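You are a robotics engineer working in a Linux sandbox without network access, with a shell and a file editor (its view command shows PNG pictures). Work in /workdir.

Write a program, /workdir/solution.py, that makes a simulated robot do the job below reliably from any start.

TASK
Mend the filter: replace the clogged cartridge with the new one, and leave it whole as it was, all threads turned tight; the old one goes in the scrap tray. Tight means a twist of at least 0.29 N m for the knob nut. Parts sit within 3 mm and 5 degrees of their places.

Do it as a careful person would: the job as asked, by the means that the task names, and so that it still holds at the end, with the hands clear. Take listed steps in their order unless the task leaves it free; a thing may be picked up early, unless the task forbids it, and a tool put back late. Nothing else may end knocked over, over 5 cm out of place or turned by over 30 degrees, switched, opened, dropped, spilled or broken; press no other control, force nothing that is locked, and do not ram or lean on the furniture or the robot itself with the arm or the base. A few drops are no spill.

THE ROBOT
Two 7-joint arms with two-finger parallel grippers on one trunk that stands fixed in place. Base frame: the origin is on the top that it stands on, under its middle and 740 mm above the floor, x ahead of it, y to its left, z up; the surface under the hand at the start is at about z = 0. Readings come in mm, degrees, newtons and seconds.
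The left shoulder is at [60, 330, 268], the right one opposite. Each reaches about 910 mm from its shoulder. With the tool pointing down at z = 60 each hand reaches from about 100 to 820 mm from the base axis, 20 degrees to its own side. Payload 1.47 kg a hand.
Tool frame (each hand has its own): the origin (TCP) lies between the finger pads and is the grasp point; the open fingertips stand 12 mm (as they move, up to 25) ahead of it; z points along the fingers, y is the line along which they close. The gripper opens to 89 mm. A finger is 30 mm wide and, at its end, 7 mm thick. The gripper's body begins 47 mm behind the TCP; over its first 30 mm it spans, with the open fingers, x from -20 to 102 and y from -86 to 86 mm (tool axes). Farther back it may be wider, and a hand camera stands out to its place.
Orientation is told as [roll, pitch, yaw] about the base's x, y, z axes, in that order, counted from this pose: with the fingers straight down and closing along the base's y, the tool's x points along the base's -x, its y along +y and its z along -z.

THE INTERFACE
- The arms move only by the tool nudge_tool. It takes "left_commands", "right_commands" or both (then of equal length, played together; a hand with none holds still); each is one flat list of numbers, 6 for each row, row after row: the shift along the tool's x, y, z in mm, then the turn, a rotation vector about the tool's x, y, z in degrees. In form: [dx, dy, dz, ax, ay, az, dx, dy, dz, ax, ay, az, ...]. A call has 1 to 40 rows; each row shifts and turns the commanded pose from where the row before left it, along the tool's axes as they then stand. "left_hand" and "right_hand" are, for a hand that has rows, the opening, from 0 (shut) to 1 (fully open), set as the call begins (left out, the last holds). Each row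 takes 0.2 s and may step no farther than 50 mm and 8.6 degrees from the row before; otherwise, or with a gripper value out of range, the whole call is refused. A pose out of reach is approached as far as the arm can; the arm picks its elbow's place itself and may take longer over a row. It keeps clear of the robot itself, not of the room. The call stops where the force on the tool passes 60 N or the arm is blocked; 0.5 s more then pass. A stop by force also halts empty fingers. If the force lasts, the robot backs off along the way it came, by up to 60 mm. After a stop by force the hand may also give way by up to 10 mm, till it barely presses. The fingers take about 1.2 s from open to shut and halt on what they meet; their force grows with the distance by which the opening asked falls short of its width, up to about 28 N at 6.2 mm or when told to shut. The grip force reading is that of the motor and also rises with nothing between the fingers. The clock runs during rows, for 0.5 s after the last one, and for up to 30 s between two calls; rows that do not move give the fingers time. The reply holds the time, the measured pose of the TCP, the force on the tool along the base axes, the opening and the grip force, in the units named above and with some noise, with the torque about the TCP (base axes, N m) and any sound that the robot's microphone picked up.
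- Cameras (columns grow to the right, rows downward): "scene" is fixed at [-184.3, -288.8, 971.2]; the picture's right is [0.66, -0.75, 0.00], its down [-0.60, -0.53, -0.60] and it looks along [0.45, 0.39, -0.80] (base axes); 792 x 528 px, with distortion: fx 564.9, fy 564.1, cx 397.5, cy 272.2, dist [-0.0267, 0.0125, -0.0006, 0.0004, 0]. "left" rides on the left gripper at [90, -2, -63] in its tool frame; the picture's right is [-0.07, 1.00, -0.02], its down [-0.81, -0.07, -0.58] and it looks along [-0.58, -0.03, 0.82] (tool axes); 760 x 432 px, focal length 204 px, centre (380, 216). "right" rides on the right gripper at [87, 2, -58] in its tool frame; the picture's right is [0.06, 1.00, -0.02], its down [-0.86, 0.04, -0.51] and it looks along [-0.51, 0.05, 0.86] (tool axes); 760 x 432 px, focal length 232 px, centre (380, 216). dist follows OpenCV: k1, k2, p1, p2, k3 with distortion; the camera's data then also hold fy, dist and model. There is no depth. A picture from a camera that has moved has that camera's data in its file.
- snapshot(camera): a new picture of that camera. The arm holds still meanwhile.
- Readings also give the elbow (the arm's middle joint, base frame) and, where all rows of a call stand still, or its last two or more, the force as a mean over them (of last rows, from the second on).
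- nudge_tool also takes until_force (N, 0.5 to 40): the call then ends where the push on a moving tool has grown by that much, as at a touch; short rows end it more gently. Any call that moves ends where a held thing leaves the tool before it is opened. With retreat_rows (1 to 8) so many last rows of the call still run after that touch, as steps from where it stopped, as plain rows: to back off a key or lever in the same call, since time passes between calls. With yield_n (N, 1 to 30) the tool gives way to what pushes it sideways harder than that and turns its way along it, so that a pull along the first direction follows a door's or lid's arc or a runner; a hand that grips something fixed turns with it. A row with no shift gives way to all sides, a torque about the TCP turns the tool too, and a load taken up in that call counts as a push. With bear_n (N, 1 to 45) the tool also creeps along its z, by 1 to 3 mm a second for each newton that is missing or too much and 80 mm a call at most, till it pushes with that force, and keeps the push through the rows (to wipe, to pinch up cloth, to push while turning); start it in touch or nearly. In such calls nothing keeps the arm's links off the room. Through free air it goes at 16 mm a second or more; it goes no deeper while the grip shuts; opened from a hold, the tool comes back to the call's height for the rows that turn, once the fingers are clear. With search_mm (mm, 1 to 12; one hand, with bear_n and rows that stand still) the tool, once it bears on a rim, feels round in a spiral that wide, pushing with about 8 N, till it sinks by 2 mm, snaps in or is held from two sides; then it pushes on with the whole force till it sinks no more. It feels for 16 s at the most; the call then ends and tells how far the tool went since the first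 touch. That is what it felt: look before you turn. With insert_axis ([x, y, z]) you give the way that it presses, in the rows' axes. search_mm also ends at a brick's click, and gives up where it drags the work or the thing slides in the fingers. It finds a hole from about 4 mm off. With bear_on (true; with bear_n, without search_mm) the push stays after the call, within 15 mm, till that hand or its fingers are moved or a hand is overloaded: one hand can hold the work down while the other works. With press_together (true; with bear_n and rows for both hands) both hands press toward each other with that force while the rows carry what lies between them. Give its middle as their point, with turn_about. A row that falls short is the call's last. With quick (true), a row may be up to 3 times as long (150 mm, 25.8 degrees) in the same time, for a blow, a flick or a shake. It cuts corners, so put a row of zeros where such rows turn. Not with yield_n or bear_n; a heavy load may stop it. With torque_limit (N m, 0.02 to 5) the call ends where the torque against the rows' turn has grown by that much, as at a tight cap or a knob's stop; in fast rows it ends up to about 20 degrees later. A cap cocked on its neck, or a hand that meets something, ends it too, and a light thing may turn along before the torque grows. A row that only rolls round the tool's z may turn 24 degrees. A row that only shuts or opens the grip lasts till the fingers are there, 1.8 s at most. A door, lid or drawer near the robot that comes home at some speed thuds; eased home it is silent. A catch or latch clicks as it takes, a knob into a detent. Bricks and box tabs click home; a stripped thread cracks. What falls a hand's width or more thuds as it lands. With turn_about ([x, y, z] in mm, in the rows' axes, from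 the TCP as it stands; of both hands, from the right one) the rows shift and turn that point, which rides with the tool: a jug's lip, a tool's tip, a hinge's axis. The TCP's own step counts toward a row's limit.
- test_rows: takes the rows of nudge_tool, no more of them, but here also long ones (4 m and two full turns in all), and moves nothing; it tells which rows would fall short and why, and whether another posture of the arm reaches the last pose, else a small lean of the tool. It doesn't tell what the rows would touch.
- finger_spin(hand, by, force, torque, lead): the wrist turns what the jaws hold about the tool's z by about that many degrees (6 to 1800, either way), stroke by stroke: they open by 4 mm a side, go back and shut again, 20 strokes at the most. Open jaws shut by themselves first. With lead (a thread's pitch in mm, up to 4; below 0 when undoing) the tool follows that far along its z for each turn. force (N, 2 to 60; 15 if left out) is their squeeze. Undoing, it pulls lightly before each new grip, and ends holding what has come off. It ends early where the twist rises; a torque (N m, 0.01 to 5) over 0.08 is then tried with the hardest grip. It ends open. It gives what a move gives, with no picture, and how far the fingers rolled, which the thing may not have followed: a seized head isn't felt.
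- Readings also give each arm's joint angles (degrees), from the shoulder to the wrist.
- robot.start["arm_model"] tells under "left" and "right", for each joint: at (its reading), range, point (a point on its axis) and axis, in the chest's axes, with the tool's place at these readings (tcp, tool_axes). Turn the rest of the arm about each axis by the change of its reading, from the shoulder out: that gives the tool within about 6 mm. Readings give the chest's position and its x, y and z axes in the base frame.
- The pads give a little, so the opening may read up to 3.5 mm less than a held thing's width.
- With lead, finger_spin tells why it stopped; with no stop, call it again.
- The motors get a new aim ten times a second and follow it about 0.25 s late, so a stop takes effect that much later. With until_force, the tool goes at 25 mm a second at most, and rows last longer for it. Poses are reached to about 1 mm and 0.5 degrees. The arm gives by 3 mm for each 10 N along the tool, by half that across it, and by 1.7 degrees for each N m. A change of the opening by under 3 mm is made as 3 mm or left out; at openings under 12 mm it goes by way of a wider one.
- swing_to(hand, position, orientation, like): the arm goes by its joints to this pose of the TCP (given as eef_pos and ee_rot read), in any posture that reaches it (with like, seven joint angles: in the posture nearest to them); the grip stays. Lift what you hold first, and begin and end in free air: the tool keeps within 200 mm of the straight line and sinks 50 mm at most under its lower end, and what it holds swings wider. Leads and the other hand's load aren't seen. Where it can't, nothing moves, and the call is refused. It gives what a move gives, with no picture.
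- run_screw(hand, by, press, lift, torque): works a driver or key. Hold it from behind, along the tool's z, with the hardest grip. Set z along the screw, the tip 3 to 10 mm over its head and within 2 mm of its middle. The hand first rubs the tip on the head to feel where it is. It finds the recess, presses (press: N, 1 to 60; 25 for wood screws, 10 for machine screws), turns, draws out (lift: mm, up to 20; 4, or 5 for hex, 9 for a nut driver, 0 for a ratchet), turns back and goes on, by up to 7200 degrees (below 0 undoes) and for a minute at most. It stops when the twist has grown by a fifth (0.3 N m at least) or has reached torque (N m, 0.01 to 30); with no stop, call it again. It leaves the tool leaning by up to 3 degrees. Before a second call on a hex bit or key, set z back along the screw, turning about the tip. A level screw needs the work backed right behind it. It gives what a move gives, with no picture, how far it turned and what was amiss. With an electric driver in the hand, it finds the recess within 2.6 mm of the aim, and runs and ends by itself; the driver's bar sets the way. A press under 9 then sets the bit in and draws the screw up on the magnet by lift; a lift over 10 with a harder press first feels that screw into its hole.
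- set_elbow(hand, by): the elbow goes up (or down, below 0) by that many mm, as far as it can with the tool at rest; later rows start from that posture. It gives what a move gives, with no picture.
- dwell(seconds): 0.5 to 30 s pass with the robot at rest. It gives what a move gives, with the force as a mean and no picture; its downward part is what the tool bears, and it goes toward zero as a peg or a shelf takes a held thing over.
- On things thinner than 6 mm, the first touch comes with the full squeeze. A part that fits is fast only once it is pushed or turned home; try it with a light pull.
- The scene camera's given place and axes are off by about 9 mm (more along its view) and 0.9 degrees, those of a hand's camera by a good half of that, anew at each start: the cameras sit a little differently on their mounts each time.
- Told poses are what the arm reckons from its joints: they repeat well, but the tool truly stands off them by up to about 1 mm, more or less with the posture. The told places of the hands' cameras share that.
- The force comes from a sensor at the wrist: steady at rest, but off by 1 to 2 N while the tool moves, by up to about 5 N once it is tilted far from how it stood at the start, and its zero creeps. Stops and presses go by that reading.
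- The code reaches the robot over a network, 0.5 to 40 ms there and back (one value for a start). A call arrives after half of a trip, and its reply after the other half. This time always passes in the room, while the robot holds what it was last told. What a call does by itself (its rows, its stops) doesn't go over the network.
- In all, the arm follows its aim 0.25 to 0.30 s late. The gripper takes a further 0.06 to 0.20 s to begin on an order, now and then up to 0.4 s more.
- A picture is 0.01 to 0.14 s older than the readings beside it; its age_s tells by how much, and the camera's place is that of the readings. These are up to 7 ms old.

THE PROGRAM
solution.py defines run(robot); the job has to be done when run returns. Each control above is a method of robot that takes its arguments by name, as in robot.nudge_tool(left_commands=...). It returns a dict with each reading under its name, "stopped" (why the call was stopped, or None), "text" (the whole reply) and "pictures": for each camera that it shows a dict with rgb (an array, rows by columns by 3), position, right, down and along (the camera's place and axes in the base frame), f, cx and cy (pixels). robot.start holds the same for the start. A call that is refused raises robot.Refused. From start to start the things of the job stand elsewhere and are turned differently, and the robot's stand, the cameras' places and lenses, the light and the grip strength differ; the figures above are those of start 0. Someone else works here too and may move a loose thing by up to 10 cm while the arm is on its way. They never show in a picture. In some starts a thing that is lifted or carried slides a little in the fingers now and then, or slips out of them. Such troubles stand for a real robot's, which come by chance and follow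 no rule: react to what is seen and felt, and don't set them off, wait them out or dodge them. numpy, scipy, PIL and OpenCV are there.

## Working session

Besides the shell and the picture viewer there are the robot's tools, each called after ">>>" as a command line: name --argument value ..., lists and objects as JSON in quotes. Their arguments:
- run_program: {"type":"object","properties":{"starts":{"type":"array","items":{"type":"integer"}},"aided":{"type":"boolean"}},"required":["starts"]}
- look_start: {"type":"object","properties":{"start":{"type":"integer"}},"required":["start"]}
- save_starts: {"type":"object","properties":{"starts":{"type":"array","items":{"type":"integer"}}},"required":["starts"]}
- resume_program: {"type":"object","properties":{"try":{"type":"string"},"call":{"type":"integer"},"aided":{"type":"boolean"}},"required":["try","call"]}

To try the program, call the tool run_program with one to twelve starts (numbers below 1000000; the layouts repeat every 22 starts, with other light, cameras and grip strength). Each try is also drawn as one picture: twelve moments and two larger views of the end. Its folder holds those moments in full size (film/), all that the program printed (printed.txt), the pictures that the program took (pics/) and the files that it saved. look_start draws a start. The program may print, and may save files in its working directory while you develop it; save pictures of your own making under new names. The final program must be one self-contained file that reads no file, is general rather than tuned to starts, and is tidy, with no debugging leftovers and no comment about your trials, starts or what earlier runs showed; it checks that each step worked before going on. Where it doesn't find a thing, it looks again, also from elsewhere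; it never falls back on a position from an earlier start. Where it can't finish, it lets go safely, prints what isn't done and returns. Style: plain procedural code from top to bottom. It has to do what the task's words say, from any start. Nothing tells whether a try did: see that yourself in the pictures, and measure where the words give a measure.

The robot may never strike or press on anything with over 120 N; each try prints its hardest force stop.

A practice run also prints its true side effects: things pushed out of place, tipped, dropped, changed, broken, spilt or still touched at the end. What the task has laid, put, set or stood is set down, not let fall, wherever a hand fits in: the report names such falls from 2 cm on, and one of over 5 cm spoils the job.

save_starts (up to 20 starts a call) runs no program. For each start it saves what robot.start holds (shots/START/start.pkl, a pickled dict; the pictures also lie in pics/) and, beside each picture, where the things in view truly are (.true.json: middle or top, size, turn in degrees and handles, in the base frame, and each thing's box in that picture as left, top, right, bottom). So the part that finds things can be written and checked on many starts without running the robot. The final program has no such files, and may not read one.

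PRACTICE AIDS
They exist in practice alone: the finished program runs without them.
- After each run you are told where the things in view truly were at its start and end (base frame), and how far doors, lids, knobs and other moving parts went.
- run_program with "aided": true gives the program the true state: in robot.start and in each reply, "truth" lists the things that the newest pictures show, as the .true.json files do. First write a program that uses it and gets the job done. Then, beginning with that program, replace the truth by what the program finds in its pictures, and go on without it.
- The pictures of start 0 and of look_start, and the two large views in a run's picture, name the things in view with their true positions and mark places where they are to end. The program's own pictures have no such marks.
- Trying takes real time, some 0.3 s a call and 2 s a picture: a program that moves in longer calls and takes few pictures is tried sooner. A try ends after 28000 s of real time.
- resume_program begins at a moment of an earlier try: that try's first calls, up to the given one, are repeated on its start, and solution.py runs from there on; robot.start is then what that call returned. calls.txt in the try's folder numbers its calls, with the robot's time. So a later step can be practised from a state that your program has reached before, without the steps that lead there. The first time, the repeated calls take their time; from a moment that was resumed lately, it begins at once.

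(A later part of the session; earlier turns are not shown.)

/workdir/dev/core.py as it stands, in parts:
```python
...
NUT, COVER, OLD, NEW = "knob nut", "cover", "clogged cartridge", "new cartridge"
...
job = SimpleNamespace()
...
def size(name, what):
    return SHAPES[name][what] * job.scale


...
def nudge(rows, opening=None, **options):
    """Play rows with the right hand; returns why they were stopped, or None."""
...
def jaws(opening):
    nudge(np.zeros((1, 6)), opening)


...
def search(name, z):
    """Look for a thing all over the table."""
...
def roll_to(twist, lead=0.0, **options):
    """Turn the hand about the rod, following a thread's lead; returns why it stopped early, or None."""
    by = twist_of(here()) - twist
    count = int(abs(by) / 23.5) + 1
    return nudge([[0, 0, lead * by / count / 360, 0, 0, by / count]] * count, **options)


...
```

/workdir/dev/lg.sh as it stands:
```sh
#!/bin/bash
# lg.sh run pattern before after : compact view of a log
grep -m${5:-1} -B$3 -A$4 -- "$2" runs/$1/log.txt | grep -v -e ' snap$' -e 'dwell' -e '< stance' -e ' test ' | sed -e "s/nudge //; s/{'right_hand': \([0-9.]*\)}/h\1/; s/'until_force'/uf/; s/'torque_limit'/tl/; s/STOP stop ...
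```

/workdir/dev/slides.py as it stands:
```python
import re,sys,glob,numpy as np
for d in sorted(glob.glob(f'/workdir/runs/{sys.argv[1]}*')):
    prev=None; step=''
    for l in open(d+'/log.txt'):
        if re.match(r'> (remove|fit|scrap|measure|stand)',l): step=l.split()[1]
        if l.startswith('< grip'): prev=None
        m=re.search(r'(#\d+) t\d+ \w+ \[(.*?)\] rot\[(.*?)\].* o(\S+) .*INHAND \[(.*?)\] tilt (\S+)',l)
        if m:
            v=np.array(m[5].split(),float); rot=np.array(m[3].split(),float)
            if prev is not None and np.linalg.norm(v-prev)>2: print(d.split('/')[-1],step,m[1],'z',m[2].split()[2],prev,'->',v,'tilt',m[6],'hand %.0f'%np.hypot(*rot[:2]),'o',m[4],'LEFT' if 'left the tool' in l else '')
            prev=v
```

>>> run_program --starts '[0,1,2,3,4,5,6,7,8,9,10,11]' --aided true

```text
start 0: the program ran to its end; ended at 338 s after 241 calls; force stops 0; side effects: none; picture: runs/015_start0/film.png
truly, at the start (base frame, mm): filter housing middle [163.0, 69.0, 74.0], turned -71.0 degrees; new cartridge middle [308.0, 149.0, 41.0], turned -78.0 degrees; filter cover middle [163.0, 69.0, 102.0], turned -71.0 degrees; knob nut middle [163.0, 69.0, 146.0], turned 73.0 degrees; clogged cartridge middle [163.0, 69.0, 65.0], turned -71.0 degrees; tray top [266.0, -178.0, 4.0], turned -82.0 degrees; leaflet middle [579.0, 371.0, 132.0], turned -87.0 degrees; scrap tray middle [266.0, -178.0, 17.0], turned -82.0 degrees
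truly, at the end (base frame, mm): filter housing middle [163.0, 69.0, 74.0], turned -71.0 degrees; new cartridge middle [163.0, 69.0, 65.0], turned -65.0 degrees; filter cover middle [164.0, 68.0, 102.0], turned -70.0 degrees; knob nut middle [163.0, 69.0, 146.0], turned -83.0 degrees; clogged cartridge middle [267.0, -177.0, 45.0], turned -109.0 degrees; scrap tray middle [266.0, -178.0, 17.0], turned -82.0 degrees
The filter is mended.
t 337.6 calls 241 scale 0.934 table 0.5

start 1: the program ran to its end; ended at 198 s after 795 calls; force stops 0; side effects: none; picture: runs/015_start1/film.png
truly, at the start (base frame, mm): filter housing middle [213.0, 128.0, 73.0], turned -94.0 degrees; new cartridge middle [212.0, 271.0, 39.0], turned 93.0 degrees; filter cover middle [213.0, 128.0, 101.0], turned -94.0 degrees; knob nut middle [213.0, 128.0, 146.0], turned 55.0 degrees; clogged cartridge middle [213.0, 128.0, 63.0], turned -94.0 degrees; tray top [260.0, -184.0, 2.0], turned -85.0 degrees; leaflet middle [456.0, 217.0, 130.0], turned -91.0 degrees; scrap tray middle [260.0, -184.0, 15.0], turned -85.0 degrees
truly, at the end (base frame, mm): filter housing middle [213.0, 128.0, 73.0], turned -94.0 degrees; new cartridge middle [189.0, 352.0, 39.0], turned 93.0 degrees; filter cover middle [452.0, -105.0, 30.0], turned -151.0 degrees; knob nut middle [150.0, -46.0, 9.0], turned -167.0 degrees; clogged cartridge middle [261.0, -183.0, 43.0], turned -130.0 degrees; scrap tray middle [260.0, -184.0, 15.0], turned -85.0 degrees
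Trying to fit the new cartridge: the hand did not get where it should (out of reach).
Trying to fit the new cartridge: the hand cannot get at [189.0, 352.0, 88.0].
Trying to fit the new cartridge: the hand cannot get at [189.0, 351.0, 88.0].
Trying to fit the new cartridge: the hand cannot get at [189.0, 352.0, 88.0].
Not done: fit the new cartridge; put the cover back; screw the knob nut on tight
t 198.0 calls 795 scale 0.934 table 0.6

start 2: the program ran to its end; ended at 582 s after 347 calls; force stops 0; side effects: none; picture: runs/015_start2/film.png
truly, at the start (base frame, mm): filter housing middle [242.0, -23.0, 69.0], turned -138.0 degrees; new cartridge middle [161.0, 140.0, 34.0], turned -130.0 degrees; filter cover middle [242.0, -23.0, 100.0], turned -138.0 degrees; knob nut middle [242.0, -23.0, 147.0], turned -56.0 degrees; clogged cartridge middle [242.0, -23.0, 60.0], turned -138.0 degrees; tray top [323.0, -219.0, -6.0], turned -92.0 degrees; scrap tray middle [323.0, -219.0, 9.0], turned -92.0 degrees; leaflet middle [532.0, 331.0, 123.0], turned -93.0 degrees
truly, at the end (base frame, mm): filter housing middle [206.0, -54.0, 69.0], turned -136.0 degrees; new cartridge middle [206.0, -54.0, 60.0], turned -145.0 degrees; filter cover middle [206.0, -54.0, 100.0], turned -137.0 degrees; knob nut middle [206.0, -54.0, 146.0], turned -173.0 degrees; clogged cartridge middle [324.0, -217.0, 38.0], turned -174.0 degrees; tray top [323.0, -219.0, -6.0], turned -92.0 degrees; scrap tray middle [323.0, -219.0, 9.0], turned -92.0 degrees
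Trying to screw the knob nut on tight: the knob nut does not go down onto its seat.
Trying to screw the knob nut on tight: the knob nut does not go down onto its seat.
Trying to screw the knob nut on tight: the knob nut does not go down onto its seat.
The filter is mended.
t 582.0 calls 347 scale 1.002 table -9.6

start 3: the program ran to its end; ended at 349 s after 273 calls; force stops 0; side effects: none; picture: runs/015_start3/film.png
truly, at the start (base frame, mm): filter housing middle [280.0, -111.0, 69.0], turned -142.0 degrees; new cartridge middle [194.0, 305.0, 35.0], turned 58.0 degrees; filter cover middle [280.0, -111.0, 98.0], turned -142.0 degrees; knob nut middle [280.0, -111.0, 143.0], turned 80.0 degrees; clogged cartridge middle [280.0, -111.0, 60.0], turned -142.0 degrees; tray top [236.0, -335.0, -2.0], turned -99.0 degrees; leaflet middle [599.0, 190.0, 127.0], turned -83.0 degrees; scrap tray middle [236.0, -335.0, 13.0], turned -99.0 degrees
truly, at the end (base frame, mm): filter housing middle [280.0, -112.0, 69.0], turned -142.0 degrees; new cartridge middle [280.0, -111.0, 60.0], turned -54.0 degrees; filter cover middle [280.0, -112.0, 98.0], turned -142.0 degrees; knob nut middle [280.0, -112.0, 141.0], turned -94.0 degrees; clogged cartridge middle [237.0, -335.0, 40.0], turned 171.0 degrees; scrap tray middle [236.0, -335.0, 13.0], turned -99.0 degrees
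The filter is mended.
t 348.7 calls 273 scale 0.939 table -4.7

start 4: the program ran to its end; ended at 357 s after 266 calls; force stops 0; side effects: none; picture: runs/015_start4/film.png
truly, at the start (base frame, mm): filter housing middle [249.0, -29.0, 70.0], turned -83.0 degrees; new cartridge middle [238.0, 133.0, 34.0], turned 18.0 degrees; filter cover middle [249.0, -29.0, 100.0], turned -83.0 degrees; knob nut middle [249.0, -29.0, 147.0], turned 89.0 degrees; clogged cartridge middle [249.0, -29.0, 60.0], turned -83.0 degrees; tray top [281.0, -292.0, -6.0], turned -83.0 degrees; scrap tray middle [281.0, -292.0, 7.0], turned -83.0 degrees; leaflet middle [561.0, 252.0, 123.0], turned -85.0 degrees
truly, at the end (base frame, mm): filter housing middle [249.0, -29.0, 70.0], turned -83.0 degrees; new cartridge middle [250.0, -28.0, 60.0], turned 7.0 degrees; filter cover middle [250.0, -28.0, 100.0], turned -88.0 degrees; knob nut middle [461.0, 139.0, 12.0], turned -138.0 degrees; clogged cartridge middle [281.0, -292.0, 38.0], turned -131.0 degrees; tray top [281.0, -292.0, -6.0], turned -83.0 degrees; scrap tray middle [281.0, -292.0, 7.0], turned -83.0 degrees
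Trying to screw the knob nut on tight: the knob nut slipped out of the fingers.
Trying to screw the knob nut on tight: the knob nut slipped out of the fingers.
Trying to screw the knob nut on tight: the knob nut is not to be seen.
Trying to screw the knob nut on tight: the knob nut is not to be seen.
Not done: screw the knob nut on tight
t 357.3 calls 266 scale 0.998 table -10.1

start 5: the program ran to its end; ended at 368 s after 253 calls; force stops 0; side effects: none; picture: runs/015_start5/film.png
truly, at the start (base frame, mm): filter housing middle [348.0, 95.0, 74.0], turned -147.0 degrees; new cartridge middle [191.0, 145.0, 40.0], turned -68.0 degrees; filter cover middle [348.0, 95.0, 104.0], turned -147.0 degrees; knob nut middle [348.0, 95.0, 149.0], turned -172.0 degrees; clogged cartridge middle [348.0, 95.0, 65.0], turned -147.0 degrees; tray top [302.0, -153.0, 2.0], turned -87.0 degrees; scrap tray middle [302.0, -153.0, 15.0], turned -87.0 degrees; leaflet middle [592.0, 377.0, 130.0], turned -77.0 degrees
truly, at the end (base frame, mm): filter housing middle [348.0, 95.0, 74.0], turned -148.0 degrees; new cartridge middle [348.0, 95.0, 65.0], turned -87.0 degrees; filter cover middle [348.0, 94.0, 104.0], turned -147.0 degrees; knob nut middle [348.0, 95.0, 148.0], turned 91.0 degrees; clogged cartridge middle [303.0, -153.0, 44.0], turned -167.0 degrees; tray top [302.0, -153.0, 2.0], turned -87.0 degrees; scrap tray middle [302.0, -153.0, 15.0], turned -87.0 degrees
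The filter is mended.
t 367.6 calls 253 scale 0.961 table -1.2

start 6: the program ran to its end; ended at 201 s after 144 calls; force stops 0; side effects: none; picture: runs/015_start6/film.png
truly, at the start (base frame, mm): filter housing middle [301.0, -112.0, 71.0], turned -35.0 degrees; new cartridge middle [222.0, 76.0, 36.0], turned -3.0 degrees; filter cover middle [301.0, -112.0, 100.0], turned -35.0 degrees; knob nut middle [301.0, -112.0, 144.0], turned -35.0 degrees; clogged cartridge middle [301.0, -112.0, 61.0], turned -35.0 degrees; tray top [251.0, -337.0, -2.0], turned -88.0 degrees; leaflet middle [565.0, 128.0, 127.0], turned -90.0 degrees; scrap tray middle [251.0, -337.0, 11.0], turned -88.0 degrees
truly, at the end (base frame, mm): filter housing middle [302.0, -113.0, 71.0], turned -35.0 degrees; new cartridge middle [222.0, 76.0, 36.0], turned -3.0 degrees; filter cover middle [302.0, -113.0, 100.0], turned -35.0 degrees; knob nut middle [509.0, -201.0, 16.0], turned -107.0 degrees; clogged cartridge middle [302.0, -113.0, 61.0], turned -35.0 degrees; tray top [251.0, -337.0, -2.0], turned -88.0 degrees; scrap tray middle [251.0, -337.0, 11.0], turned -88.0 degrees
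Trying to take the knob nut off: the knob nut slipped out of the fingers.
Trying to take the knob nut off: the knob nut is not to be seen.
Trying to take the knob nut off: the knob nut is not to be seen.
Trying to take the knob nut off: the knob nut is not to be seen.
Not done: take the knob nut off; take the cover off; put the clogged cartridge in the scrap tray; fit the new cartridge; put the cover back; screw the knob nut on tight
t 201.1 calls 144 scale 0.959 table -5.4

start 7: the program ran to its end; ended at 372 s after 256 calls; force stops 0; side effects: none; picture: runs/015_start7/film.png
truly, at the start (base frame, mm): filter housing middle [265.0, 54.0, 78.0], turned -85.0 degrees; new cartridge middle [389.0, 252.0, 42.0], turned 170.0 degrees; filter cover middle [265.0, 54.0, 108.0], turned -85.0 degrees; knob nut middle [265.0, 54.0, 154.0], turned -85.0 degrees; clogged cartridge middle [265.0, 54.0, 68.0], turned -85.0 degrees; tray top [278.0, -274.0, 3.0], turned -80.0 degrees; leaflet middle [591.0, 139.0, 131.0], turned -78.0 degrees; scrap tray middle [278.0, -274.0, 16.0], turned -80.0 degrees
truly, at the end (base frame, mm): filter housing middle [264.0, 55.0, 78.0], turned -84.0 degrees; new cartridge middle [265.0, 55.0, 68.0], turned 171.0 degrees; filter cover middle [264.0, 55.0, 108.0], turned -85.0 degrees; knob nut middle [264.0, 55.0, 154.0], turned -168.0 degrees; clogged cartridge middle [278.0, -274.0, 46.0], turned -128.0 degrees; tray top [278.0, -274.0, 3.0], turned -80.0 degrees; scrap tray middle [278.0, -274.0, 16.0], turned -80.0 degrees
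The filter is mended.
t 372.4 calls 256 scale 0.989 table -0.8

start 8: the program ran to its end; ended at 334 s after 259 calls; force stops 0; side effects: none; picture: runs/015_start8/film.png
truly, at the start (base frame, mm): filter housing middle [191.0, 73.0, 71.0], turned -79.0 degrees; new cartridge middle [222.0, 220.0, 37.0], turned 20.0 degrees; filter cover middle [191.0, 73.0, 100.0], turned -79.0 degrees; knob nut middle [191.0, 73.0, 146.0], turned 54.0 degrees; clogged cartridge middle [191.0, 73.0, 61.0], turned -79.0 degrees; tray top [285.0, -188.0, -1.0], turned -86.0 degrees; leaflet middle [464.0, 414.0, 127.0], turned -64.0 degrees; scrap tray middle [285.0, -188.0, 13.0], turned -86.0 degrees
truly, at the end (base frame, mm): filter housing middle [191.0, 74.0, 71.0], turned -79.0 degrees; new cartridge middle [191.0, 73.0, 61.0], turned 20.0 degrees; filter cover middle [192.0, 74.0, 100.0], turned -73.0 degrees; knob nut middle [191.0, 74.0, 144.0], turned -105.0 degrees; clogged cartridge middle [286.0, -189.0, 41.0], turned -121.0 degrees; tray top [285.0, -188.0, -1.0], turned -86.0 degrees; scrap tray middle [285.0, -188.0, 13.0], turned -86.0 degrees
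Trying to put the clogged cartridge in the scrap tray: the clogged cartridge slipped out of the fingers.
The filter is mended.
t 334.3 calls 259 scale 0.955 table -3.0

start 9: the program ran to its end; ended at 392 s after 283 calls; force stops 0; side effects: none; picture: runs/015_start9/film.png
truly, at the start (base frame, mm): filter housing middle [302.0, 32.0, 68.0], turned -75.0 degrees; new cartridge middle [414.0, 144.0, 35.0], turned 95.0 degrees; filter cover middle [302.0, 32.0, 96.0], turned -75.0 degrees; knob nut middle [302.0, 32.0, 140.0], turned -115.0 degrees; clogged cartridge middle [302.0, 32.0, 59.0], turned -75.0 degrees; tray top [289.0, -207.0, -2.0], turned -112.0 degrees; scrap tray middle [289.0, -207.0, 12.0], turned -112.0 degrees; leaflet middle [627.0, 164.0, 127.0], turned -87.0 degrees
truly, at the end (base frame, mm): filter housing middle [301.0, 31.0, 68.0], turned -107.0 degrees; new cartridge middle [301.0, 31.0, 59.0], turned 67.0 degrees; filter cover middle [302.0, 31.0, 96.0], turned -107.0 degrees; knob nut middle [301.0, 31.0, 139.0], turned 180.0 degrees; clogged cartridge middle [290.0, -206.0, 39.0], turned -103.0 degrees; tray top [289.0, -207.0, -2.0], turned -112.0 degrees; scrap tray middle [289.0, -207.0, 13.0], turned -112.0 degrees
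The filter is mended.
t 391.6 calls 283 scale 0.918 table -2.5

start 10: the program ran to its end; ended at 390 s after 263 calls; force stops 0; side effects: none; picture: runs/015_start10/film.png
truly, at the start (base frame, mm): filter housing middle [325.0, 36.0, 70.0], turned -43.0 degrees; new cartridge middle [90.0, 198.0, 35.0], turned -14.0 degrees; filter cover middle [325.0, 36.0, 99.0], turned -43.0 degrees; knob nut middle [325.0, 36.0, 144.0], turned -108.0 degrees; clogged cartridge middle [325.0, 36.0, 60.0], turned -43.0 degrees; tray top [283.0, -186.0, -3.0], turned -100.0 degrees; scrap tray middle [283.0, -186.0, 12.0], turned -100.0 degrees; leaflet middle [559.0, 225.0, 126.0], turned -79.0 degrees
truly, at the end (base frame, mm): filter housing middle [325.0, 37.0, 70.0], turned -43.0 degrees; new cartridge middle [325.0, 37.0, 60.0], turned 74.0 degrees; filter cover middle [325.0, 36.0, 99.0], turned -43.0 degrees; knob nut middle [325.0, 37.0, 143.0], turned -16.0 degrees; clogged cartridge middle [283.0, -187.0, 40.0], turned -64.0 degrees; tray top [283.0, -186.0, -3.0], turned -100.0 degrees; scrap tray middle [283.0, -186.0, 12.0], turned -100.0 degrees
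The filter is mended.
t 390.1 calls 263 scale 0.961 table -5.7

start 11: the program ran to its end; ended at 369 s after 251 calls; force stops 0; side effects: none; picture: runs/015_start11/film.png
truly, at the start (base frame, mm): filter housing middle [202.0, 42.0, 70.0], turned 5.0 degrees; new cartridge middle [222.0, 277.0, 36.0], turned -87.0 degrees; filter cover middle [202.0, 42.0, 99.0], turned 5.0 degrees; knob nut middle [202.0, 42.0, 145.0], turned -5.0 degrees; clogged cartridge middle [202.0, 42.0, 60.0], turned 5.0 degrees; tray top [210.0, -211.0, -2.0], turned -104.0 degrees; leaflet middle [545.0, 238.0, 127.0], turned -87.0 degrees; scrap tray middle [210.0, -211.0, 13.0], turned -104.0 degrees
truly, at the end (base frame, mm): filter housing middle [202.0, 42.0, 70.0], turned 5.0 degrees; new cartridge middle [202.0, 42.0, 60.0], turned -33.0 degrees; filter cover middle [202.0, 42.0, 99.0], turned 5.0 degrees; knob nut middle [202.0, 42.0, 143.0], turned 74.0 degrees; clogged cartridge middle [210.0, -211.0, 40.0], turned -26.0 degrees; scrap tray middle [210.0, -211.0, 13.0], turned -104.0 degrees
The filter is mended.
t 368.8 calls 251 scale 0.955 table -4.9
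```

```bash
cd /workdir && python3 dev/slides.py 015; for k in 0 1 2 3 4 5 6 7 8 9 10 11; do echo "== $k"; grep -h 'MOVED filter housing' runs/015_start$k/log.txt | cut -c1-120 | head -20; grep -h '< tighten' runs/015_start$k/log.txt; done
```

```text
015_start10 fit_nut #218 z 168.3 [-0.1  0.  17.9] -> [ 2.5 -0.1 18.3] tilt 0 hand 0 o 41.6 
015_start10 fit_nut #250 z 159.5 [ 1.   0.3 16.5] -> [-1.9 -0.8 16.5] tilt 0 hand 0 o 41.6 
015_start11 fit_nut #198 z 167.1 [-1.4  0.  16.1] -> [ 1.1  0.5 17.1] tilt 0 hand 0 o 41.6 
015_start2 remove_nut #91 z 203.3 [-0.5 -0.7 19.6] -> [-0.3  1.3 19.3] tilt 0 hand 0 o 43.3 
015_start2 fit_nut #298 z 171.2 [ 1.8 -0.8 16.5] -> [-1.7 -0.3 17.2] tilt 0 hand 0 o 43.7 
015_start3 fit_new #157 z 256.5 [-31.3  -0.2  30.9] -> [-36.8  -0.3  34.6] tilt 1 hand 45 o 50.0 
015_start3 fit_nut #231 z 164.1 [-2.  -0.3 17.1] -> [ 0.8 -0.1 17.1] tilt 0 hand 0 o 40.9 
015_start4 fit_cover #170 z 251.7 [-0.5 -0.7 43.6] -> [-2.2  0.4 44.8] tilt 6 hand 8 o 31.3 
015_start4 fit_nut #228 z 201.7 [-1.8  0.4 17.8] -> [ 28.  -67.3 192.3] tilt 92 hand 5 o 12.4 LEFT
015_start6 remove_nut #66 z 164.1 [-0.   0.3 17.1] -> [-2.   0.5 17.1] tilt 0 hand 0 o 41.8 
015_start6 remove_nut #91 z 172.8 [-1.5 -0.2 17.5] -> [ 125.  -185.9  156.9] tilt 90 hand 0 o 0.0 
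015_start7 scrap_old #132 z 116.2 [ 0.4 -0.4 48. ] -> [-1.3  0.3 51.2] tilt 0 hand 1 o 52.7 
015_start7 fit_cover #174 z 256.8 [-1.4 -0.1 43. ] -> [-1.3 -0.2 46.1] tilt 7 hand 8 o 31.3 
015_start8 fit_nut #215 z 167.2 [-1.6  0.  17.5] -> [ 0.5 -0.1 17.2] tilt 0 hand 0 o 41.6 
== 0
< tighten -> 0.45 
== 1
== 2
  MOVED filter housing [242.0 -24.0 69.0] -138.0 -> [238.0 -27.0 69.0] -140.0 tilt 0 seen at #201
  MOVED filter housing [238.0 -27.0 69.0] -140.0 -> [232.0 -31.0 69.0] -140.0 tilt 0 seen at #204
  MOVED filter housing [232.0 -31.0 69.0] -140.0 -> [225.0 -39.0 69.0] -140.0 tilt 0 seen at #206
  MOVED filter housing [226.0 -39.0 69.0] -140.0 -> [224.0 -50.0 69.0] -142.0 tilt 0 seen at #235
  MOVED filter housing [224.0 -51.0 69.0] -142.0 -> [221.0 -49.0 69.0] -142.0 tilt 0 seen at #241
  MOVED filter housing [221.0 -49.0 69.0] -142.0 -> [213.0 -53.0 69.0] -142.0 tilt 0 seen at #243
  MOVED filter housing [214.0 -53.0 69.0] -142.0 -> [211.0 -53.0 69.0] -142.0 tilt 0 seen at #275
  MOVED filter housing [211.0 -53.0 69.0] -142.0 -> [208.0 -53.0 69.0] -143.0 tilt 0 seen at #278
  MOVED filter housing [207.0 -54.0 69.0] -143.0 -> [206.0 -53.0 69.0] -130.0 tilt 0 seen at #335
  MOVED filter housing [206.0 -54.0 69.0] -132.0 -> [206.0 -54.0 69.0] -134.0 tilt 0 seen at #341
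  MOVED filter housing [206.0 -54.0 69.0] -134.0 -> [206.0 -54.0 69.0] -136.0 tilt 0 seen at #342
< tighten -> 0.52 
== 3
< tighten -> 0.42 
== 4
== 5
< tighten -> 0.44 
== 6
== 7
< tighten -> 0.43 
== 8
< tighten -> 0.44 
== 9
  MOVED filter housing [302.0 32.0 68.0] -80.0 -> [302.0 31.0 68.0] -82.0 tilt 0 seen at #262
  MOVED filter housing [302.0 31.0 68.0] -82.0 -> [302.0 31.0 68.0] -84.0 tilt 0 seen at #263
  MOVED filter housing [302.0 31.0 68.0] -84.0 -> [302.0 32.0 68.0] -86.0 tilt 0 seen at #264
  MOVED filter housing [302.0 31.0 68.0] -87.0 -> [302.0 31.0 68.0] -96.0 tilt 0 seen at #268
  MOVED filter housing [301.0 32.0 68.0] -100.0 -> [301.0 32.0 68.0] -102.0 tilt 0 seen at #276
  MOVED filter housing [301.0 32.0 68.0] -102.0 -> [301.0 32.0 68.0] -104.0 tilt 0 seen at #277
  MOVED filter housing [301.0 32.0 68.0] -104.0 -> [301.0 32.0 68.0] -107.0 tilt 0 seen at #278
< tighten -> 0.20 
< tighten -> 0.44 
== 10
< tighten -> 0.44 
== 11
< tighten -> 0.49 
```

```bash
cd /workdir && W=190 dev/lg.sh 015_start6 'slipped' 16 3; echo; W=190 dev/lg.sh 015_start4 'slipped' 10 2 1;  echo; W=190 dev/lg.sh 015_start8 'slipped' 8 2 1
```

```text
#78 t115 [300.7 -112.2 166.4] rot[0.1 0.2 -17.7] F[-3.3 1.4 1.3] Tz-0.03 o41.8 {uf: 3} IN [-1.2 0.6 17.4]  yaw -167.0 STOP 3 force
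#79 t116 [302.3 -113.6 166.4] rot[0.1 -0.3 -18.2] F[0.0 0.5 0.1] Tz0.00 o54.4 h0.61
#80 t119 [302.1 -113.1 166.4] rot[0.2 0.1 101.4] F[-0.2 0.4 0.1] Tz-0.01 o54.4 
#81 t121 [301.9 -113.4 166.6] rot[0.3 0.2 101.7] F[-3.5 0.7 1.0] Tz-0.02 o41.8 h0.0 IN [-1.4 -0.5 17.6]  yaw -167.0
#82 t124 [300.6 -112.2 167.4] rot[0.1 0.2 -17.9] F[-7.0 2.0 2.7] Tz-0.03 o41.8  IN [-1.3 0.6 17.4]  yaw 74.0
#83 t125 [300.6 -112.2 167.4] rot[0.1 0.2 -17.5] F[-3.0 1.3 1.6] Tz-0.02 o41.8 {uf: 3} IN [-1.3 0.6 17.4]  yaw 74.0 STOP 2 force
#84 t126 [302.3 -113.8 167.1] rot[0.1 0.2 -18.0] F[-0.2 0.6 0.4] Tz0.00 o54.4 h0.61
#85 t129 [302.3 -113.4 167.8] rot[-0.2 0.3 101.6] F[-0.3 0.4 0.0] Tz0.00 o54.4 
#86 t131 [301.8 -113.7 167.6] rot[0.0 0.3 101.7] F[-3.6 0.8 1.0] Tz0.01 o41.8 h0.0 IN [-0.7 -0.3 17.6]  yaw 74.0
#87 t134 [300.8 -112.5 168.1] rot[0.1 0.1 -17.8] F[-4.6 5.1 -0.5] Tz0.00 o41.8  IN [-1.3 -0.1 18.1]  yaw -45.0
#88 t136 [303.7 -112.4 175.5] rot[0.1 0.1 -17.6] F[0.2 -0.2 5.5] Tz0.01 o41.8 {uf: 3} IN [-1.5 -0.2 17.5]  yaw -45.0 STOP 11 the force on the tool changed by as mu
MOVED nut [305.0 -113.0 158.0] -45.0 -> [525.0 -139.0 16.0] 76.0 tilt 92 seen at #89
#89 t138 [303.8 -112.5 175.5] rot[0.1 0.1 -17.5] F[-0.3 0.7 0.3] Tz0.00 o54.4 h0.61 | heard: thud
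MOVED nut [525.0 -139.0 16.0] 76.0 -> [509.0 -201.0 16.0] -107.0 tilt 90 seen at #90
#90 t140 [302.7 -113.3 172.8] rot[0.2 0.2 100.9] F[-0.1 0.6 0.3] Tz0.00 o54.4 
#91 t142 [302.8 -113.2 172.8] rot[0.1 0.2 101.0] F[-0.1 0.7 0.2] Tz0.00 o0.0 h0.0 IN [125.0 -185.9 156.9] tilt 90 yaw -107.0
! unscrew Trouble('the nut slipped out of the fingers')
! remove_nut Trouble('the nut slipped out of the fingers')
> recover
#92 t143 [301.9 -113.7 197.3] rot[-0.1 0.1 101.0] F[-0.6 0.4 0.1] Tz-0.01 o0.0 

< height_of nut [451.4 -92.5 13.8] 10 -> 15.21  TRUE [450.0 -93.0 14.0] 
#189 t272 [451.2 -92.6 19.7] rot[0.2 0.0 -148.9] F[0.0 0.3 -0.1] Tz-0.01 o65.6 {uf: 4}
< height_of nut [451.4 -92.5 15.2] 3 -> 14.61  TRUE [450.0 -93.0 14.0] 
#191 t274 [451.2 -92.6 19.8] rot[0.2 0.0 -148.9] F[0.0 0.1 0.2] Tz-0.01 o43.5 h0.0
< grip nut -> None  top [451.4 -92.5 14.6] TRUE [451.0 -93.0 14.0] 
> locate cover
#193 t276 [450.8 -93.5 122.0] rot[0.2 0.2 -148.4] F[-0.1 0.2 -0.2] Tz0.00 o7.6  IN [111.0 -1.7 120.4] tilt 180 yaw -48.0 STOP 6 the held thing left the tool; the comma
! locate Trouble('the nut slipped out of the fingers')
! fit_nut Trouble('the nut slipped out of the fingers')
> recover

#108 t147 [191.0 72.6 108.2] rot[0.3 -0.2 -108.0] F[-0.2 -0.1 0.3] Tz0.01 o72.8 {uf: 4}
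< height_of clogged [191.5 73.0 102.5] 3 -> 102.70  TRUE [191.0 73.0 103.0] 
#110 t149 [191.1 72.6 108.5] rot[0.3 -0.2 -108.0] F[-0.1 0.0 0.5] Tz0.01 o51.1 h0.0
< grip clogged [0.0] -> None  top [191.5 73.0 102.7] TRUE [191.0 73.0 103.0] 
> locate scrap tray
#112 t150 [191.7 73.0 205.1] rot[-0.1 0.0 -107.9] F[-0.6 0.0 0.5] Tz0.01 o37.2  IN [-0.2 -0.4 144.1]  yaw -81.0 STOP 6 the held thing left the tool; the comma
! locate Trouble('the clogged slipped out of the fingers')
! scrap_old Trouble('the clogged slipped out of the fingers')
> recover
```

```bash
cd /workdir && W=200 dev/lg.sh 015_start4 '#193' 0 42 | grep -v height_of; grep -A3 '#228' runs/015_start4/log.txt | cut -c1-400; grep '#193' runs/015_start4/log.txt | cut -c1-400
```

```text
#193 t276 [450.8 -93.5 122.0] rot[0.2 0.2 -148.4] F[-0.1 0.2 -0.2] Tz0.00 o7.6  IN [111.0 -1.7 120.4] tilt 180 yaw -48.0 STOP 6 the held thing left the tool; the comma
! locate Trouble('the nut slipped out of the fingers')
! fit_nut Trouble('the nut slipped out of the fingers')
> recover
#194 t277 [450.2 -93.3 199.1] rot[0.2 0.3 -148.4] F[-0.1 0.0 0.0] Tz0.00 o0.0 
> find_again nut
#195 t279 [451.0 -93.0 198.7] rot[0.2 0.3 -148.4] F[0.0 0.1 -0.3] Tz0.00 o88.8 h1.0
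#197 t281 [204.7 -90.3 199.6] rot[-0.1 8.3 -122.3] F[0.0 0.4 0.2] Tz-0.01 o88.8 
< find nut [250.3 -28.2 158.5] 0 -> None  TRUE [545.0 -34.0 14.0] tilt 180
#200 t283 [382.4 -128.4 198.3] rot[0.1 7.6 -148.9] F[-0.4 0.0 0.0] Tz0.00 o88.8 
< find nut [450.8 -93.5 13.8] 180 -> None  TRUE [545.0 -34.0 14.0] tilt 180
> search nut 13.81
#202 t285 [279.7 -190.6 399.0] rot[0.0 10.2 -179.9] F[0.2 -0.1 0.0] Tz0.00 o88.8 
< find nut [330.0 0.0 13.8] 480 -> None  TRUE [545.0 -34.0 14.0] tilt 180
#204 t287 [259.2 130.2 401.7] rot[0.1 11.7 179.8] F[0.0 0.0 0.0] Tz0.01 o88.8 
< find nut [330.0 0.0 13.8] 480 -> None  TRUE [545.0 -34.0 14.0] tilt 180
#206 t289 [400.7 -19.6 399.5] rot[-0.4 25.1 -149.7] F[-0.5 0.0 0.7] Tz-0.02 o88.8 
< find nut [330.0 0.0 13.8] 480 -> [544.8 -32.6 13.8]  TRUE [545.0 -34.0 14.0] tilt 180
< find_again nut -> None  top [544.8 -32.6 13.8] TRUE [545.0 -34.0 14.0] tilt 180
> fit_nut
> grip nut
> locate nut
#209 t291 [478.4 -69.1 199.7] rot[0.2 8.2 -148.9] F[0.0 0.1 0.3] Tz0.01 o88.8 
< find nut [544.8 -32.6 13.8] 130 -> [546.3 -34.3 13.8]  TRUE [545.0 -34.0 14.0] tilt 180
< locate nut -> pic  top [546.3 -34.3 13.8] TRUE [545.0 -34.0 14.0] tilt 180
#212 t294 [546.1 -33.6 197.6] rot[0.1 0.0 106.6] F[0.0 0.2 -0.1] Tz0.00 o65.9 h0.74
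#213 t296 [546.1 -34.1 54.3] rot[-0.2 0.0 106.3] F[0.0 0.6 0.1] Tz0.01 o65.9 
> locate nut
#216 t298 [545.5 -34.6 197.7] rot[0.1 0.1 106.3] F[-0.1 0.2 -0.4] Tz0.00 o65.9 
#217 t301 [477.8 -69.3 199.1] rot[0.2 8.1 -148.6] F[0.1 0.1 0.1] Tz0.00 o65.9 
  #228 t317 nudge [313.1 -39.9 201.7] rot[-0.1 5.4 -169.5] F[0.1 0.3 -0.1] Tz0.00 o12.4  INHAND [28.0 -67.3 192.3] tilt 92 yaw -113.0 STOP stopped in row 12 (right hand): the held thing left the tool; the comm | heard: thud
! locate Trouble('the knob nut slipped out of the fingers')
! fit_nut Trouble('the knob nut slipped out of the fingers')
> recover
  #193 t276 nudge [450.8 -93.5 122.0] rot[0.2 0.2 -148.4] F[-0.1 0.2 -0.2] Tz0.00 o7.6  INHAND [111.0 -1.7 120.4] tilt 180 yaw -48.0 STOP stopped in row 6 (right hand): the held thing left the tool; the comma
```

```bash
cd /workdir && W=200 dev/lg.sh 015_start2 '> fit_nut' 0 42; W=150 dev/lg.sh 015_start9 '< tighten' 22 22
```

```text
> fit_nut
> grip nut
> locate nut
#181 t254 [270.4 101.8 200.7] rot[0.5 7.8 -115.1] F[0.2 -0.4 0.2] Tz0.02 o51.4 
< find nut [300.5 179.2 14.5] 130 -> [299.8 178.9 14.5]  TRUE [301.0 178.0 14.0] 
< locate nut -> pic  top [299.8 178.9 14.5] TRUE [301.0 178.0 14.0] 
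#184 t255 [299.8 178.8 200.1] rot[-0.1 -0.1 -115.2] F[0.4 -0.2 0.2] Tz-0.01 o65.5 h0.74
#185 t257 [300.0 179.8 54.8] rot[-0.1 0.0 -115.2] F[0.4 -0.3 0.3] Tz0.00 o65.5 
< height_of nut [299.8 178.9 14.5] 10 -> 14.17  TRUE [301.0 178.0 14.0] 
#187 t259 [299.5 178.5 18.7] rot[-0.1 0.0 -115.2] F[0.2 -0.2 0.1] Tz0.00 o65.5 {uf: 4}
< height_of nut [299.8 178.9 14.2] 3 -> 14.27  TRUE [301.0 178.0 14.0] 
#189 t261 [299.4 178.7 18.7] rot[-0.1 0.1 -115.2] F[0.3 -0.3 0.3] Tz0.01 o43.3 h0.0
< grip nut -> None  top [299.8 178.9 14.3] TRUE [301.0 178.0 14.0] 
> locate cover
#191 t264 [298.4 178.2 203.1] rot[-0.1 0.0 -115.2] F[0.4 -0.2 -0.4] Tz0.00 o43.3  IN [0.5 1.6 17.1]  yaw 176.0
#192 t266 [205.6 -95.7 205.0] rot[0.3 8.2 -120.9] F[0.2 -0.3 -0.3] Tz0.02 o43.3  IN [-0.1 0.2 16.1] tilt 8 yaw 170.0
< find cover [242.3 -22.3 132.7] 130 -> [242.4 -22.7 132.7]  TRUE [243.0 -23.0 134.0] 
< locate cover -> pic  top [242.4 -22.7 132.7] TRUE [243.0 -23.0 134.0] 
> lower_over_rod 163.50
#195 t268 [241.6 -24.9 203.0] rot[-0.1 0.0 -120.6] F[0.6 0.3 -0.5] Tz0.00 o43.3  IN [0.1 0.4 17.0]  yaw 171.0
#196 t271 [241.8 -23.1 171.1] rot[-0.1 0.0 -120.5] F[0.2 0.4 0.6] Tz0.01 o43.3 {uf: 4} IN [0.2 0.2 17.1]  yaw 171.0 STOP 11 the force on the tool changed by as mu
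< height_of nut [242.3 -22.9 166.7] 14 -> 166.67  TRUE [242.0 -23.0 166.0] 
#198 t276 [241.4 -24.2 171.3] rot[0.0 0.4 -121.1] F[0.0 0.3 0.8] Tz0.02 o43.3 {'bear_n': 5, 'search_mm': 5} IN [0.4 0.4 17.3]  yaw 170.0 STOP 3 it sank and bears again, or is held fro | the right tool
#199 t277 [241.4 -24.2 171.3] rot[0.0 0.4 -121.1] F[0.4 0.3 0.5] Tz0.00 o43.3 {uf: 4} IN [0.4 0.4 17.3]  yaw 170.0 STOP 2 force
< height_of nut [242.3 -22.9 166.9] 14 -> 167.47  TRUE [242.0 -24.0 166.0] 
MOVED filter housing [242.0 -24.0 69.0] -138.0 -> [238.0 -27.0 69.0] -140.0  seen at #201
MOVED new [243.0 -24.0 60.0] -148.0 -> [239.0 -27.0 60.0] -150.0  seen at #201
MOVED filter cover [243.0 -24.0 100.0] -136.0 -> [239.0 -27.0 100.0] -139.0  seen at #201
#201 t294 [237.6 -27.1 171.3] rot[0.1 0.5 -121.8] F[1.0 -0.9 6.2] Tz-0.03 o43.3 {'bear_n': 5, 'search_mm': 5} IN [0.1 0.3 17.3]  yaw 170.0 | the right tool went since the first touch: [-3.6, -2.5, 0.0
#202 t295 [237.7 -27.1 171.3] rot[0.1 0.5 -121.8] F[0.5 0.2 0.6] Tz-0.03 o43.3 {uf: 4} IN [0.1 0.2 17.3]  yaw 170.0 STOP 2 force
< height_of nut [242.3 -22.9 167.5] 14 -> 170.17  TRUE [238.0 -27.0 166.0] 
MOVED filter housing [238.0 -27.0 69.0] -140.0 -> [232.0 -31.0 69.0] -140.0  seen at #204
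#246 t349 [301.7 31.4 155.4] rot[-0.1 0.0 116.1] F[-1.3 -2.7 2.6] Tz0.03 o40.4 {tl: 0.15} IN [-0.4 -0.5 16.4]  yaw -19.0
#247 t350 [301.9 31.4 154.6] rot[0.3 0.2 116.1] F[0.1 -0.3 -0.2] Tz0.00 o52.0 h0.59
#248 t353 [301.8 31.9 154.8] rot[-0.2 -0.3 -3.1] F[0.3 -0.5 -0.3] Tz-0.01 o52.0 
#249 t354 [301.9 31.6 154.8] rot[-0.3 -0.3 -3.6] F[0.1 -0.5 0.4] Tz0.01 o40.4 h0.0 IN [0.0 0.5 15.8]  yaw -19.0
#250 t356 [301.7 31.2 154.5] rot[-0.2 -0.3 -113.3] F[-1.1 -0.2 0.1] Tz-0.15 o40.4 {tl: 0.15} IN [0.0 0.4 15.5]  yaw -129.0 STOP 7 the torque grew by t
#251 t357 [301.7 31.2 154.4] rot[-0.2 -0.3 -113.2] F[0.3 -0.3 -0.3] Tz-0.01 o52.0 h0.59
#252 t358 [301.7 31.2 154.4] rot[-0.2 -0.3 -103.8] F[0.3 -0.5 -0.1] Tz0.00 o52.0 
#253 t360 [301.7 31.2 154.4] rot[-0.2 -0.3 -103.8] F[-1.1 -0.8 1.1] Tz0.19 o40.4 h0.0 IN [0.9 0.2 15.4]  yaw -128.0
#254 t361 [301.6 31.1 154.4] rot[-0.2 -0.3 -106.6] F[0.7 -0.8 0.0] Tz-0.04 o40.4  IN [0.1 0.5 15.4]  yaw -131.0
#255 t362 [301.6 31.2 154.4] rot[-0.1 -0.3 -109.7] F[-0.6 -0.2 0.9] Tz0.34 o40.4  IN [1.0 0.1 15.4]  yaw -134.0
#256 t362 [301.6 31.2 154.4] rot[-0.1 -0.3 -112.4] F[-0.7 -0.3 -0.1] Tz0.31 o40.4  IN [1.0 0.1 15.4]  yaw -137.0
#257 t363 [301.7 31.3 154.4] rot[0.0 -0.3 -115.4] F[1.0 0.6 -0.2] Tz-0.14 o40.0  IN [0.8 -0.0 15.4]  yaw -140.0
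#258 t364 [301.9 31.4 154.4] rot[0.0 -0.3 -118.2] F[-0.1 0.5 -0.3] Tz0.36 o40.0  IN [0.7 -0.2 15.4]  yaw -142.0
#259 t365 [302.0 31.5 154.3] rot[0.1 -0.4 -121.4] F[-0.2 -1.1 1.5] Tz0.55 o40.0  IN [0.5 -0.3 15.3]  yaw -145.0
#260 t366 [302.2 31.5 154.3] rot[0.1 -0.4 -124.0] F[-0.2 0.0 0.6] Tz0.40 o40.0  IN [0.4 -0.5 15.3]  yaw -148.0
#261 t367 [301.5 31.3 154.3] rot[0.2 -0.4 -127.3] F[1.1 0.3 0.0] Tz0.04 o40.0  IN [1.0 -0.1 15.3]  yaw -151.0
MOVED filter housing [302.0 32.0 68.0] -80.0 -> [302.0 31.0 68.0] -82.0  seen at #262
#262 t368 [301.8 31.2 154.2] rot[0.1 -0.3 -130.1] F[1.0 -1.7 0.1] Tz0.34 o40.0  IN [0.1 0.3 15.2]  yaw -153.0
MOVED filter housing [302.0 31.0 68.0] -82.0 -> [302.0 31.0 68.0] -84.0  seen at #263
#263 t369 [302.0 31.3 154.2] rot[0.2 -0.3 -133.1] F[1.7 -0.7 0.0] Tz0.35 o40.0  IN [-0.1 0.2 15.2]  yaw -156.0
MOVED filter housing [302.0 31.0 68.0] -84.0 -> [302.0 32.0 68.0] -86.0  seen at #264
#264 t370 [301.7 31.6 154.1] rot[0.2 -0.2 -136.1] F[-0.9 0.1 0.0] Tz0.11 o40.0  IN [0.5 -0.1 15.1]  yaw -159.0
< tighten -> 0.20 
#265 t371 [301.9 31.5 154.1] rot[0.2 -0.2 -136.8] F[0.0 -0.2 -0.3] Tz0.00 o52.0 h0.59
#266 t373 [301.5 31.5 154.6] rot[-0.4 0.2 -3.4] F[0.1 0.0 -0.2] Tz0.00 o52.0 
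#267 t375 [301.7 31.3 154.7] rot[-0.3 0.2 -3.8] F[1.0 -0.9 -0.2] Tz0.05 o40.4 h0.0 IN [-0.4 -0.2 15.7]  yaw -159.0
MOVED filter housing [302.0 31.0 68.0] -87.0 -> [302.0 31.0 68.0] -96.0  seen at #268
#268 t376 [301.6 31.5 154.3] rot[-0.3 0.2 -6.9] F[1.1 2.4 -0.3] Tz-0.08 o40.4 {tl: 0.15} IN [-0.5 -0.4 15.3]  yaw -161.0 STOP 2 the torque grew by the
#269 t377 [301.5 31.5 154.3] rot[-0.3 0.2 -6.3] F[-0.1 -0.4 0.0] Tz0.00 o52.0 h0.59
#270 t378 [301.7 31.5 154.1] rot[-0.2 -0.3 -103.9] F[0.3 -0.3 0.0] Tz0.01 o52.0 
#271 t380 [302.1 31.4 154.3] rot[-0.2 -0.3 -103.8] F[3.0 -2.0 -0.3] Tz-0.18 o40.4 h0.0 IN [0.6 -0.2 15.3]  yaw -161.0
#272 t381 [300.9 32.2 154.3] rot[-0.2 -0.3 -106.0] F[0.7 -0.8 0.2] Tz0.24 o40.4  IN [-0.1 0.2 15.3]  yaw -163.0
#273 t382 [301.2 32.3 154.3] rot[-0.1 -0.4 -109.0] F[0.3 -0.5 0.6] Tz0.50 o40.4  IN [-0.2 -0.1 15.3]  yaw -166.0
#274 t383 [301.2 32.3 154.3] rot[-0.1 -0.4 -112.1] F[1.4 -0.4 -0.2] Tz0.23 o40.4  IN [-0.2 -0.0 15.3]  yaw -169.0
#275 t384 [301.2 32.4 154.3] rot[0.0 -0.5 -114.9] F[-1.1 0.0 1.5] Tz0.50 o40.4  IN [-0.3 -0.0 15.3]  yaw -172.0
MOVED filter housing [301.0 32.0 68.0] -100.0 -> [301.0 32.0 68.0] -102.0  seen at #276
#276 t384 [301.3 32.5 154.2] rot[0.1 -0.5 -118.0] F[1.2 -0.9 0.0] Tz0.34 o40.4  IN [-0.4 -0.1 15.2]  yaw -175.0
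MOVED filter housing [301.0 32.0 68.0] -102.0 -> [301.0 32.0 68.0] -104.0  seen at #277
#277 t385 [301.0 32.0 154.2] rot[0.1 -0.5 -121.1] F[-0.7 0.9 -0.2] Tz0.44 o40.4  IN [0.1 -0.0 15.2]  yaw -177.0
MOVED filter housing [301.0 32.0 68.0] -104.0 -> [301.0 32.0 68.0] -107.0  seen at #278
#278 t386 [301.1 31.9 154.2] rot[0.2 -0.6 -124.2] F[-0.7 -0.3 1.3] Tz0.52 o40.4  IN [0.2 -0.2 15.2]  yaw 180.0
< tighten -> 0.44 
< height_of nut [301.3 31.5 151.0] 8 -> 151.65  TRUE [301.0 32.0 150.0] 
> release
```

```bash
cd /workdir && grep -l finger_spin dev/*.py runs/*/calls.txt; grep -h finger_spin dev/e*.py | head; grep -h finger_spin runs/*/calls.txt | head; cat dev/e10.py; tail -40 runs/014_start8/printed.txt | cut -c1-150
```

```text
dev/e1.py
dev/e2.py
runs/003_start0/calls.txt
runs/004_start0/calls.txt
runs/005_start0/calls.txt
runs/007_start0/calls.txt
runs/008_start0/calls.txt
        call('finger_spin',hand=h,by=-180,lead=-3,force=28); brief(h,'spin')
        r=call('finger_spin',hand=h,by=-360,lead=-1.5,force=20); brief(h,'spin'); print(time.time()-t)
13 26.4 s finger_spin
15 46.2 s finger_spin
17 66.3 s finger_spin
13 26.4 s finger_spin
15 46.2 s finger_spin
17 66.3 s finger_spin
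18 100.4 s finger_spin
20 134.4 s finger_spin
22 167.8 s finger_spin
24 185.4 s finger_spin
def run(robot):
    S['robot']=robot; S['r']=robot.start; h='right'
    globals()['brief']=lambda *a:None
    swing('left',[430,330,390,0,0],[0,-20,0,112,0,88,0])
    swing('left',[0,690,390,100,0],[-100,-20,0,112,0,88,0])
    go('left',[-130,800,450,112,65]); call('snapshot',camera='left')
    swing('left',[-310,900,330,123,0],[-123,33,0,55,0,92,0]);  call('snapshot',camera='left')
    swing(h,[330,-50,300,46,0],[46,-20,0,118,0,82,0])
    for ang in (-65,-15):
          for z in (90,215,280):
            out=[]
            for tw,lean in ((0,0),(-90,0),(0,25),(45,25),(45,45)):
                lo,hi=90,290
                for _ in range(4):
                    d=(lo+hi)/2; p=np.array([60+d*np.cos(np.radians(ang)),330+d*np.sin(np.radians(ang))])
                    a=np.degrees(np.arctan2(p[1]+330,p[0]-60))
                    t=testp(h,[[330,100,z,58+tw,lean],[*p,z,a+tw,lean]])
                    if 'other arm' in t: lo=d
                    else: hi=d; why='' if 'every' in t else 's'
                out.append('%d%s'%(hi,why if hi<290 else ''))
            print(ang,z,*out)
[0.3, -19.7, -0.2, 110.1, -0.1, 89.6, 0.3]
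[-96.1, -20.7, -2.8, 110.9, -0.9, 89.8, 1.2]
REFUSED it found no way there; nothing moved
[-108.9, -28.7, -4.3, 141.9, -10.9, 1.7, 8.6]
[38.5, -17.4, 6.6, 122.7, 2.0, 74.8, -1.7]
-65 90 152 152 127 140 102
-65 215 202 202 177 165 127
-65 280 227 202 177 202 152
-15 90 190 190 102s 140 102s
-15 215 215 215 190 190 177
-15 280 240 215 240 190 165
```

```bash
cd /workdir && python3 - <<'E'
import re,glob
for k in (0,2,3,5,7,8,9,10,11):
    L=open(f'runs/015_start{k}/log.txt').read().split('> screw_down')[-1].split('\n')
    i=next(i for i,l in enumerate(L) if 'torque grew' in l)
    out=[]
    for l in L[i:]:
        m=re.search(r'rot\[\S+ \S+ (\S+)\].*Tz(\S+) o(\S+).*yaw (\S+)',l)
        if m: out.append((float(m[1]),float(m[2]),float(m[4])))
    y0=out[0][2]
    print(k,'strokes',sum('torque_limit' in l for l in L[:i+1]),' '.join('%d:%.2f'%((y0-y+180)%360-180,t) for h,t,y in out))
E
```

```text
0 strokes 9 0:-0.23 0:-0.01 2:0.28 5:0.28 7:0.34 10:0.29 12:0.43 13:0.50 14:0.53
2 strokes 11 0:-0.31 0:0.01 1:0.58 2:0.36 4:0.55 6:0.57
3 strokes 9 0:-0.15 0:-0.16 2:0.22 5:0.34 8:0.40 10:0.44 11:0.50
5 strokes 11 0:-0.24 0:-0.18 2:0.13 5:0.28 8:0.34 11:0.37 13:0.47 16:0.58
7 strokes 10 0:-0.28 0:0.24 2:0.41 5:0.36 8:0.17 11:0.56 14:0.28 17:0.69
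8 strokes 9 0:0.07 0:-0.09 3:0.12 5:0.17 8:0.02 11:0.31 14:0.50 16:0.54 16:0.40
9 strokes 11 0:-0.15 -1:0.19 2:-0.04 5:0.34 8:0.31 11:-0.14 13:0.36 16:0.55 19:0.40 22:0.04 24:0.34 27:0.35 30:0.11 30:0.05 32:-0.08 32:-0.18 34:0.24 37:0.50 40:0.23 43:0.50 46:0.34 48:0.44 51:0.52
10 strokes 9 0:-0.10 -1:-0.22 2:0.29 5:0.03 8:0.20 11:0.08 13:0.43 16:0.26 19:0.38 21:0.69
11 strokes 11 0:-0.14 0:-0.22 2:0.33 5:0.41 8:0.27 10:-0.01 13:0.32 16:0.43 18:0.49 20:0.73
```

```bash
cd /workdir && grep -A12 -m2 -i 'spin' runs/004_start0/printed.txt | cut -c1-250 | head -20; cat > dev/x1.py <<'E'


def run(robot):
    vars(job).update(robot=robot, reading=robot.start, fix=np.zeros(6), scale=(robot.start['right_opening']+.4)/44, table=-3.0, top={}, seat={}, leaflet=np.empty((0, 4)), held=None, lost=None)
    def st():
        r=robot.snapshot(camera='right'); t=r['truth']; t=t['things'] if isinstance(t,dict) else t
        T={o['name']:o for o in t}; return T['knob nut']['yaw'],T['filter housing']['yaw']
    w=lambda a:(a+180)%360-180
    def rel(): n,h=st(); return w(h-n-r0),h
    def extra(r): return ' | '.join(l[:200] for l in r['text'].split('\n') if not l.startswith(('time_s','left','right_','chest','right joints','head')))
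    W=size(NUT,'width')
    def regrip(tw): jaws(W+12); roll_to(tw); jaws(0)
    r0=0
    roll_to(-90,1.15,torque_limit=0.15); jaws(W+12); r0=rel()[0]; print('first stop',r0)
    def back():
        a=rel()[0]; regrip(-50); roll_to(-50+min(a+45,110),1.15); jaws(W+12); print('   undone',rel())
    for m in ('spin.4','bear8','fast','slowlim','spin.33','bear12','fast','spin.4'):
        back(); roll_to(50)
        if m.startswith('spin'):
            job.reading=r=robot.finger_spin(hand='right',by=200,force=28,torque=float(m[4:]),lead=1.15); print(m,rel(),extra(r)); continue
        jaws(0); roll_to(-60,1.15,torque_limit=0.15); a=rel()
        if m.startswith('bear'):
            T=[]
            for i in range(6):
                nudge([[0,0,0,0,0,2]]*2,bear_n=float(m[4:])); T.append((job.reading['right_wrist_torque'][2],job.reading['right_ft_force'][2],job.reading['right_eef_pos'][2]))
        if m=='fast': nudge([[0,0,0,0,0,12]]*2); T=job.reading['right_wrist_torque'][2]
        if m=='slowlim': T=nudge([[0,0,0,0,0,1]]*40,torque_limit=0.42),job.reading['right_wrist_torque'][2]
        b=rel(); jaws(W+12); print(m,a,b,rel(),T)
E
cat dev/core.py dev/x1.py > solution.py
```

```text
spin t 100.4 pos [163.2, 68.9, 152.8] rot [0.2, 0.3, 12.9] F [0.2, 0.2, 0.1] T [-0.04, 0.03, -0.01] open 60.1 0.0 q [48.6, -5.8, 26.4, 135.9, 3.8, 49.3, -120.5] stop None
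      | fingers rolled: -360.0
      | strokes: 3
46.593300342559814
   TRUE knob nut {'centre': [163.0, 69.0, 149.0], 'size': [41.0, 41.0, 22.0], 'yaw': -107.0, 'tilt': 0, 'foot_top_z': [138.0, 160.0]}
spin t 134.4 pos [164.2, 69.3, 154.5] rot [-0.8, 0.7, 13.0] F [0.0, 0.2, 0.0] T [-0.03, -0.01, -0.02] open 60.5 0.1 q [47.4, -5.1, 27.6, 134.6, 3.3, 51.0, -120.3] stop None
      | fingers rolled: -360.0
      | strokes: 3
43.742974281311035
   TRUE knob nut {'centre': [163.0, 69.0, 150.0], 'size': [41.0, 41.0, 22.0], 'yaw': -107.0, 'tilt': 0, 'foot_top_z': [139.0, 161.0]}
spin t 167.8 pos [163.3, 69.0, 156.0] rot [-0.5, 0.1, 13.1] F [0.1, 0.1, -0.1] T [-0.02, 0.02, -0.02] open 60.1 0.0 q [46.3, -5.8, 28.9, 135.1, 3.5, 50.5, -120.3] stop None
      | fingers rolled: -360.0
      | strokes: 3
43.164151668548584
   TRUE knob nut {'centre': [163.0, 69.0, 151.0], 'size': [41.0, 41.0, 22.0], 'yaw': -107.0, 'tilt': 0, 'foot_top_z': [140.0, 163.0]}
spin t 185.4 pos [163.2, 69.1, 161.7] rot [-0.4, 0.3, 43.1] F [0.0, 0.1, -0.4] T [-0.01, -0.01, -0.02] open 40.5 27.7 q [48.0, -6.3, 27.2, 134.7, 3.4, 51.5, -150.2] stop it has come off its thread and is still held
      | fingers rolled: -210.0
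      | strokes: 2
```

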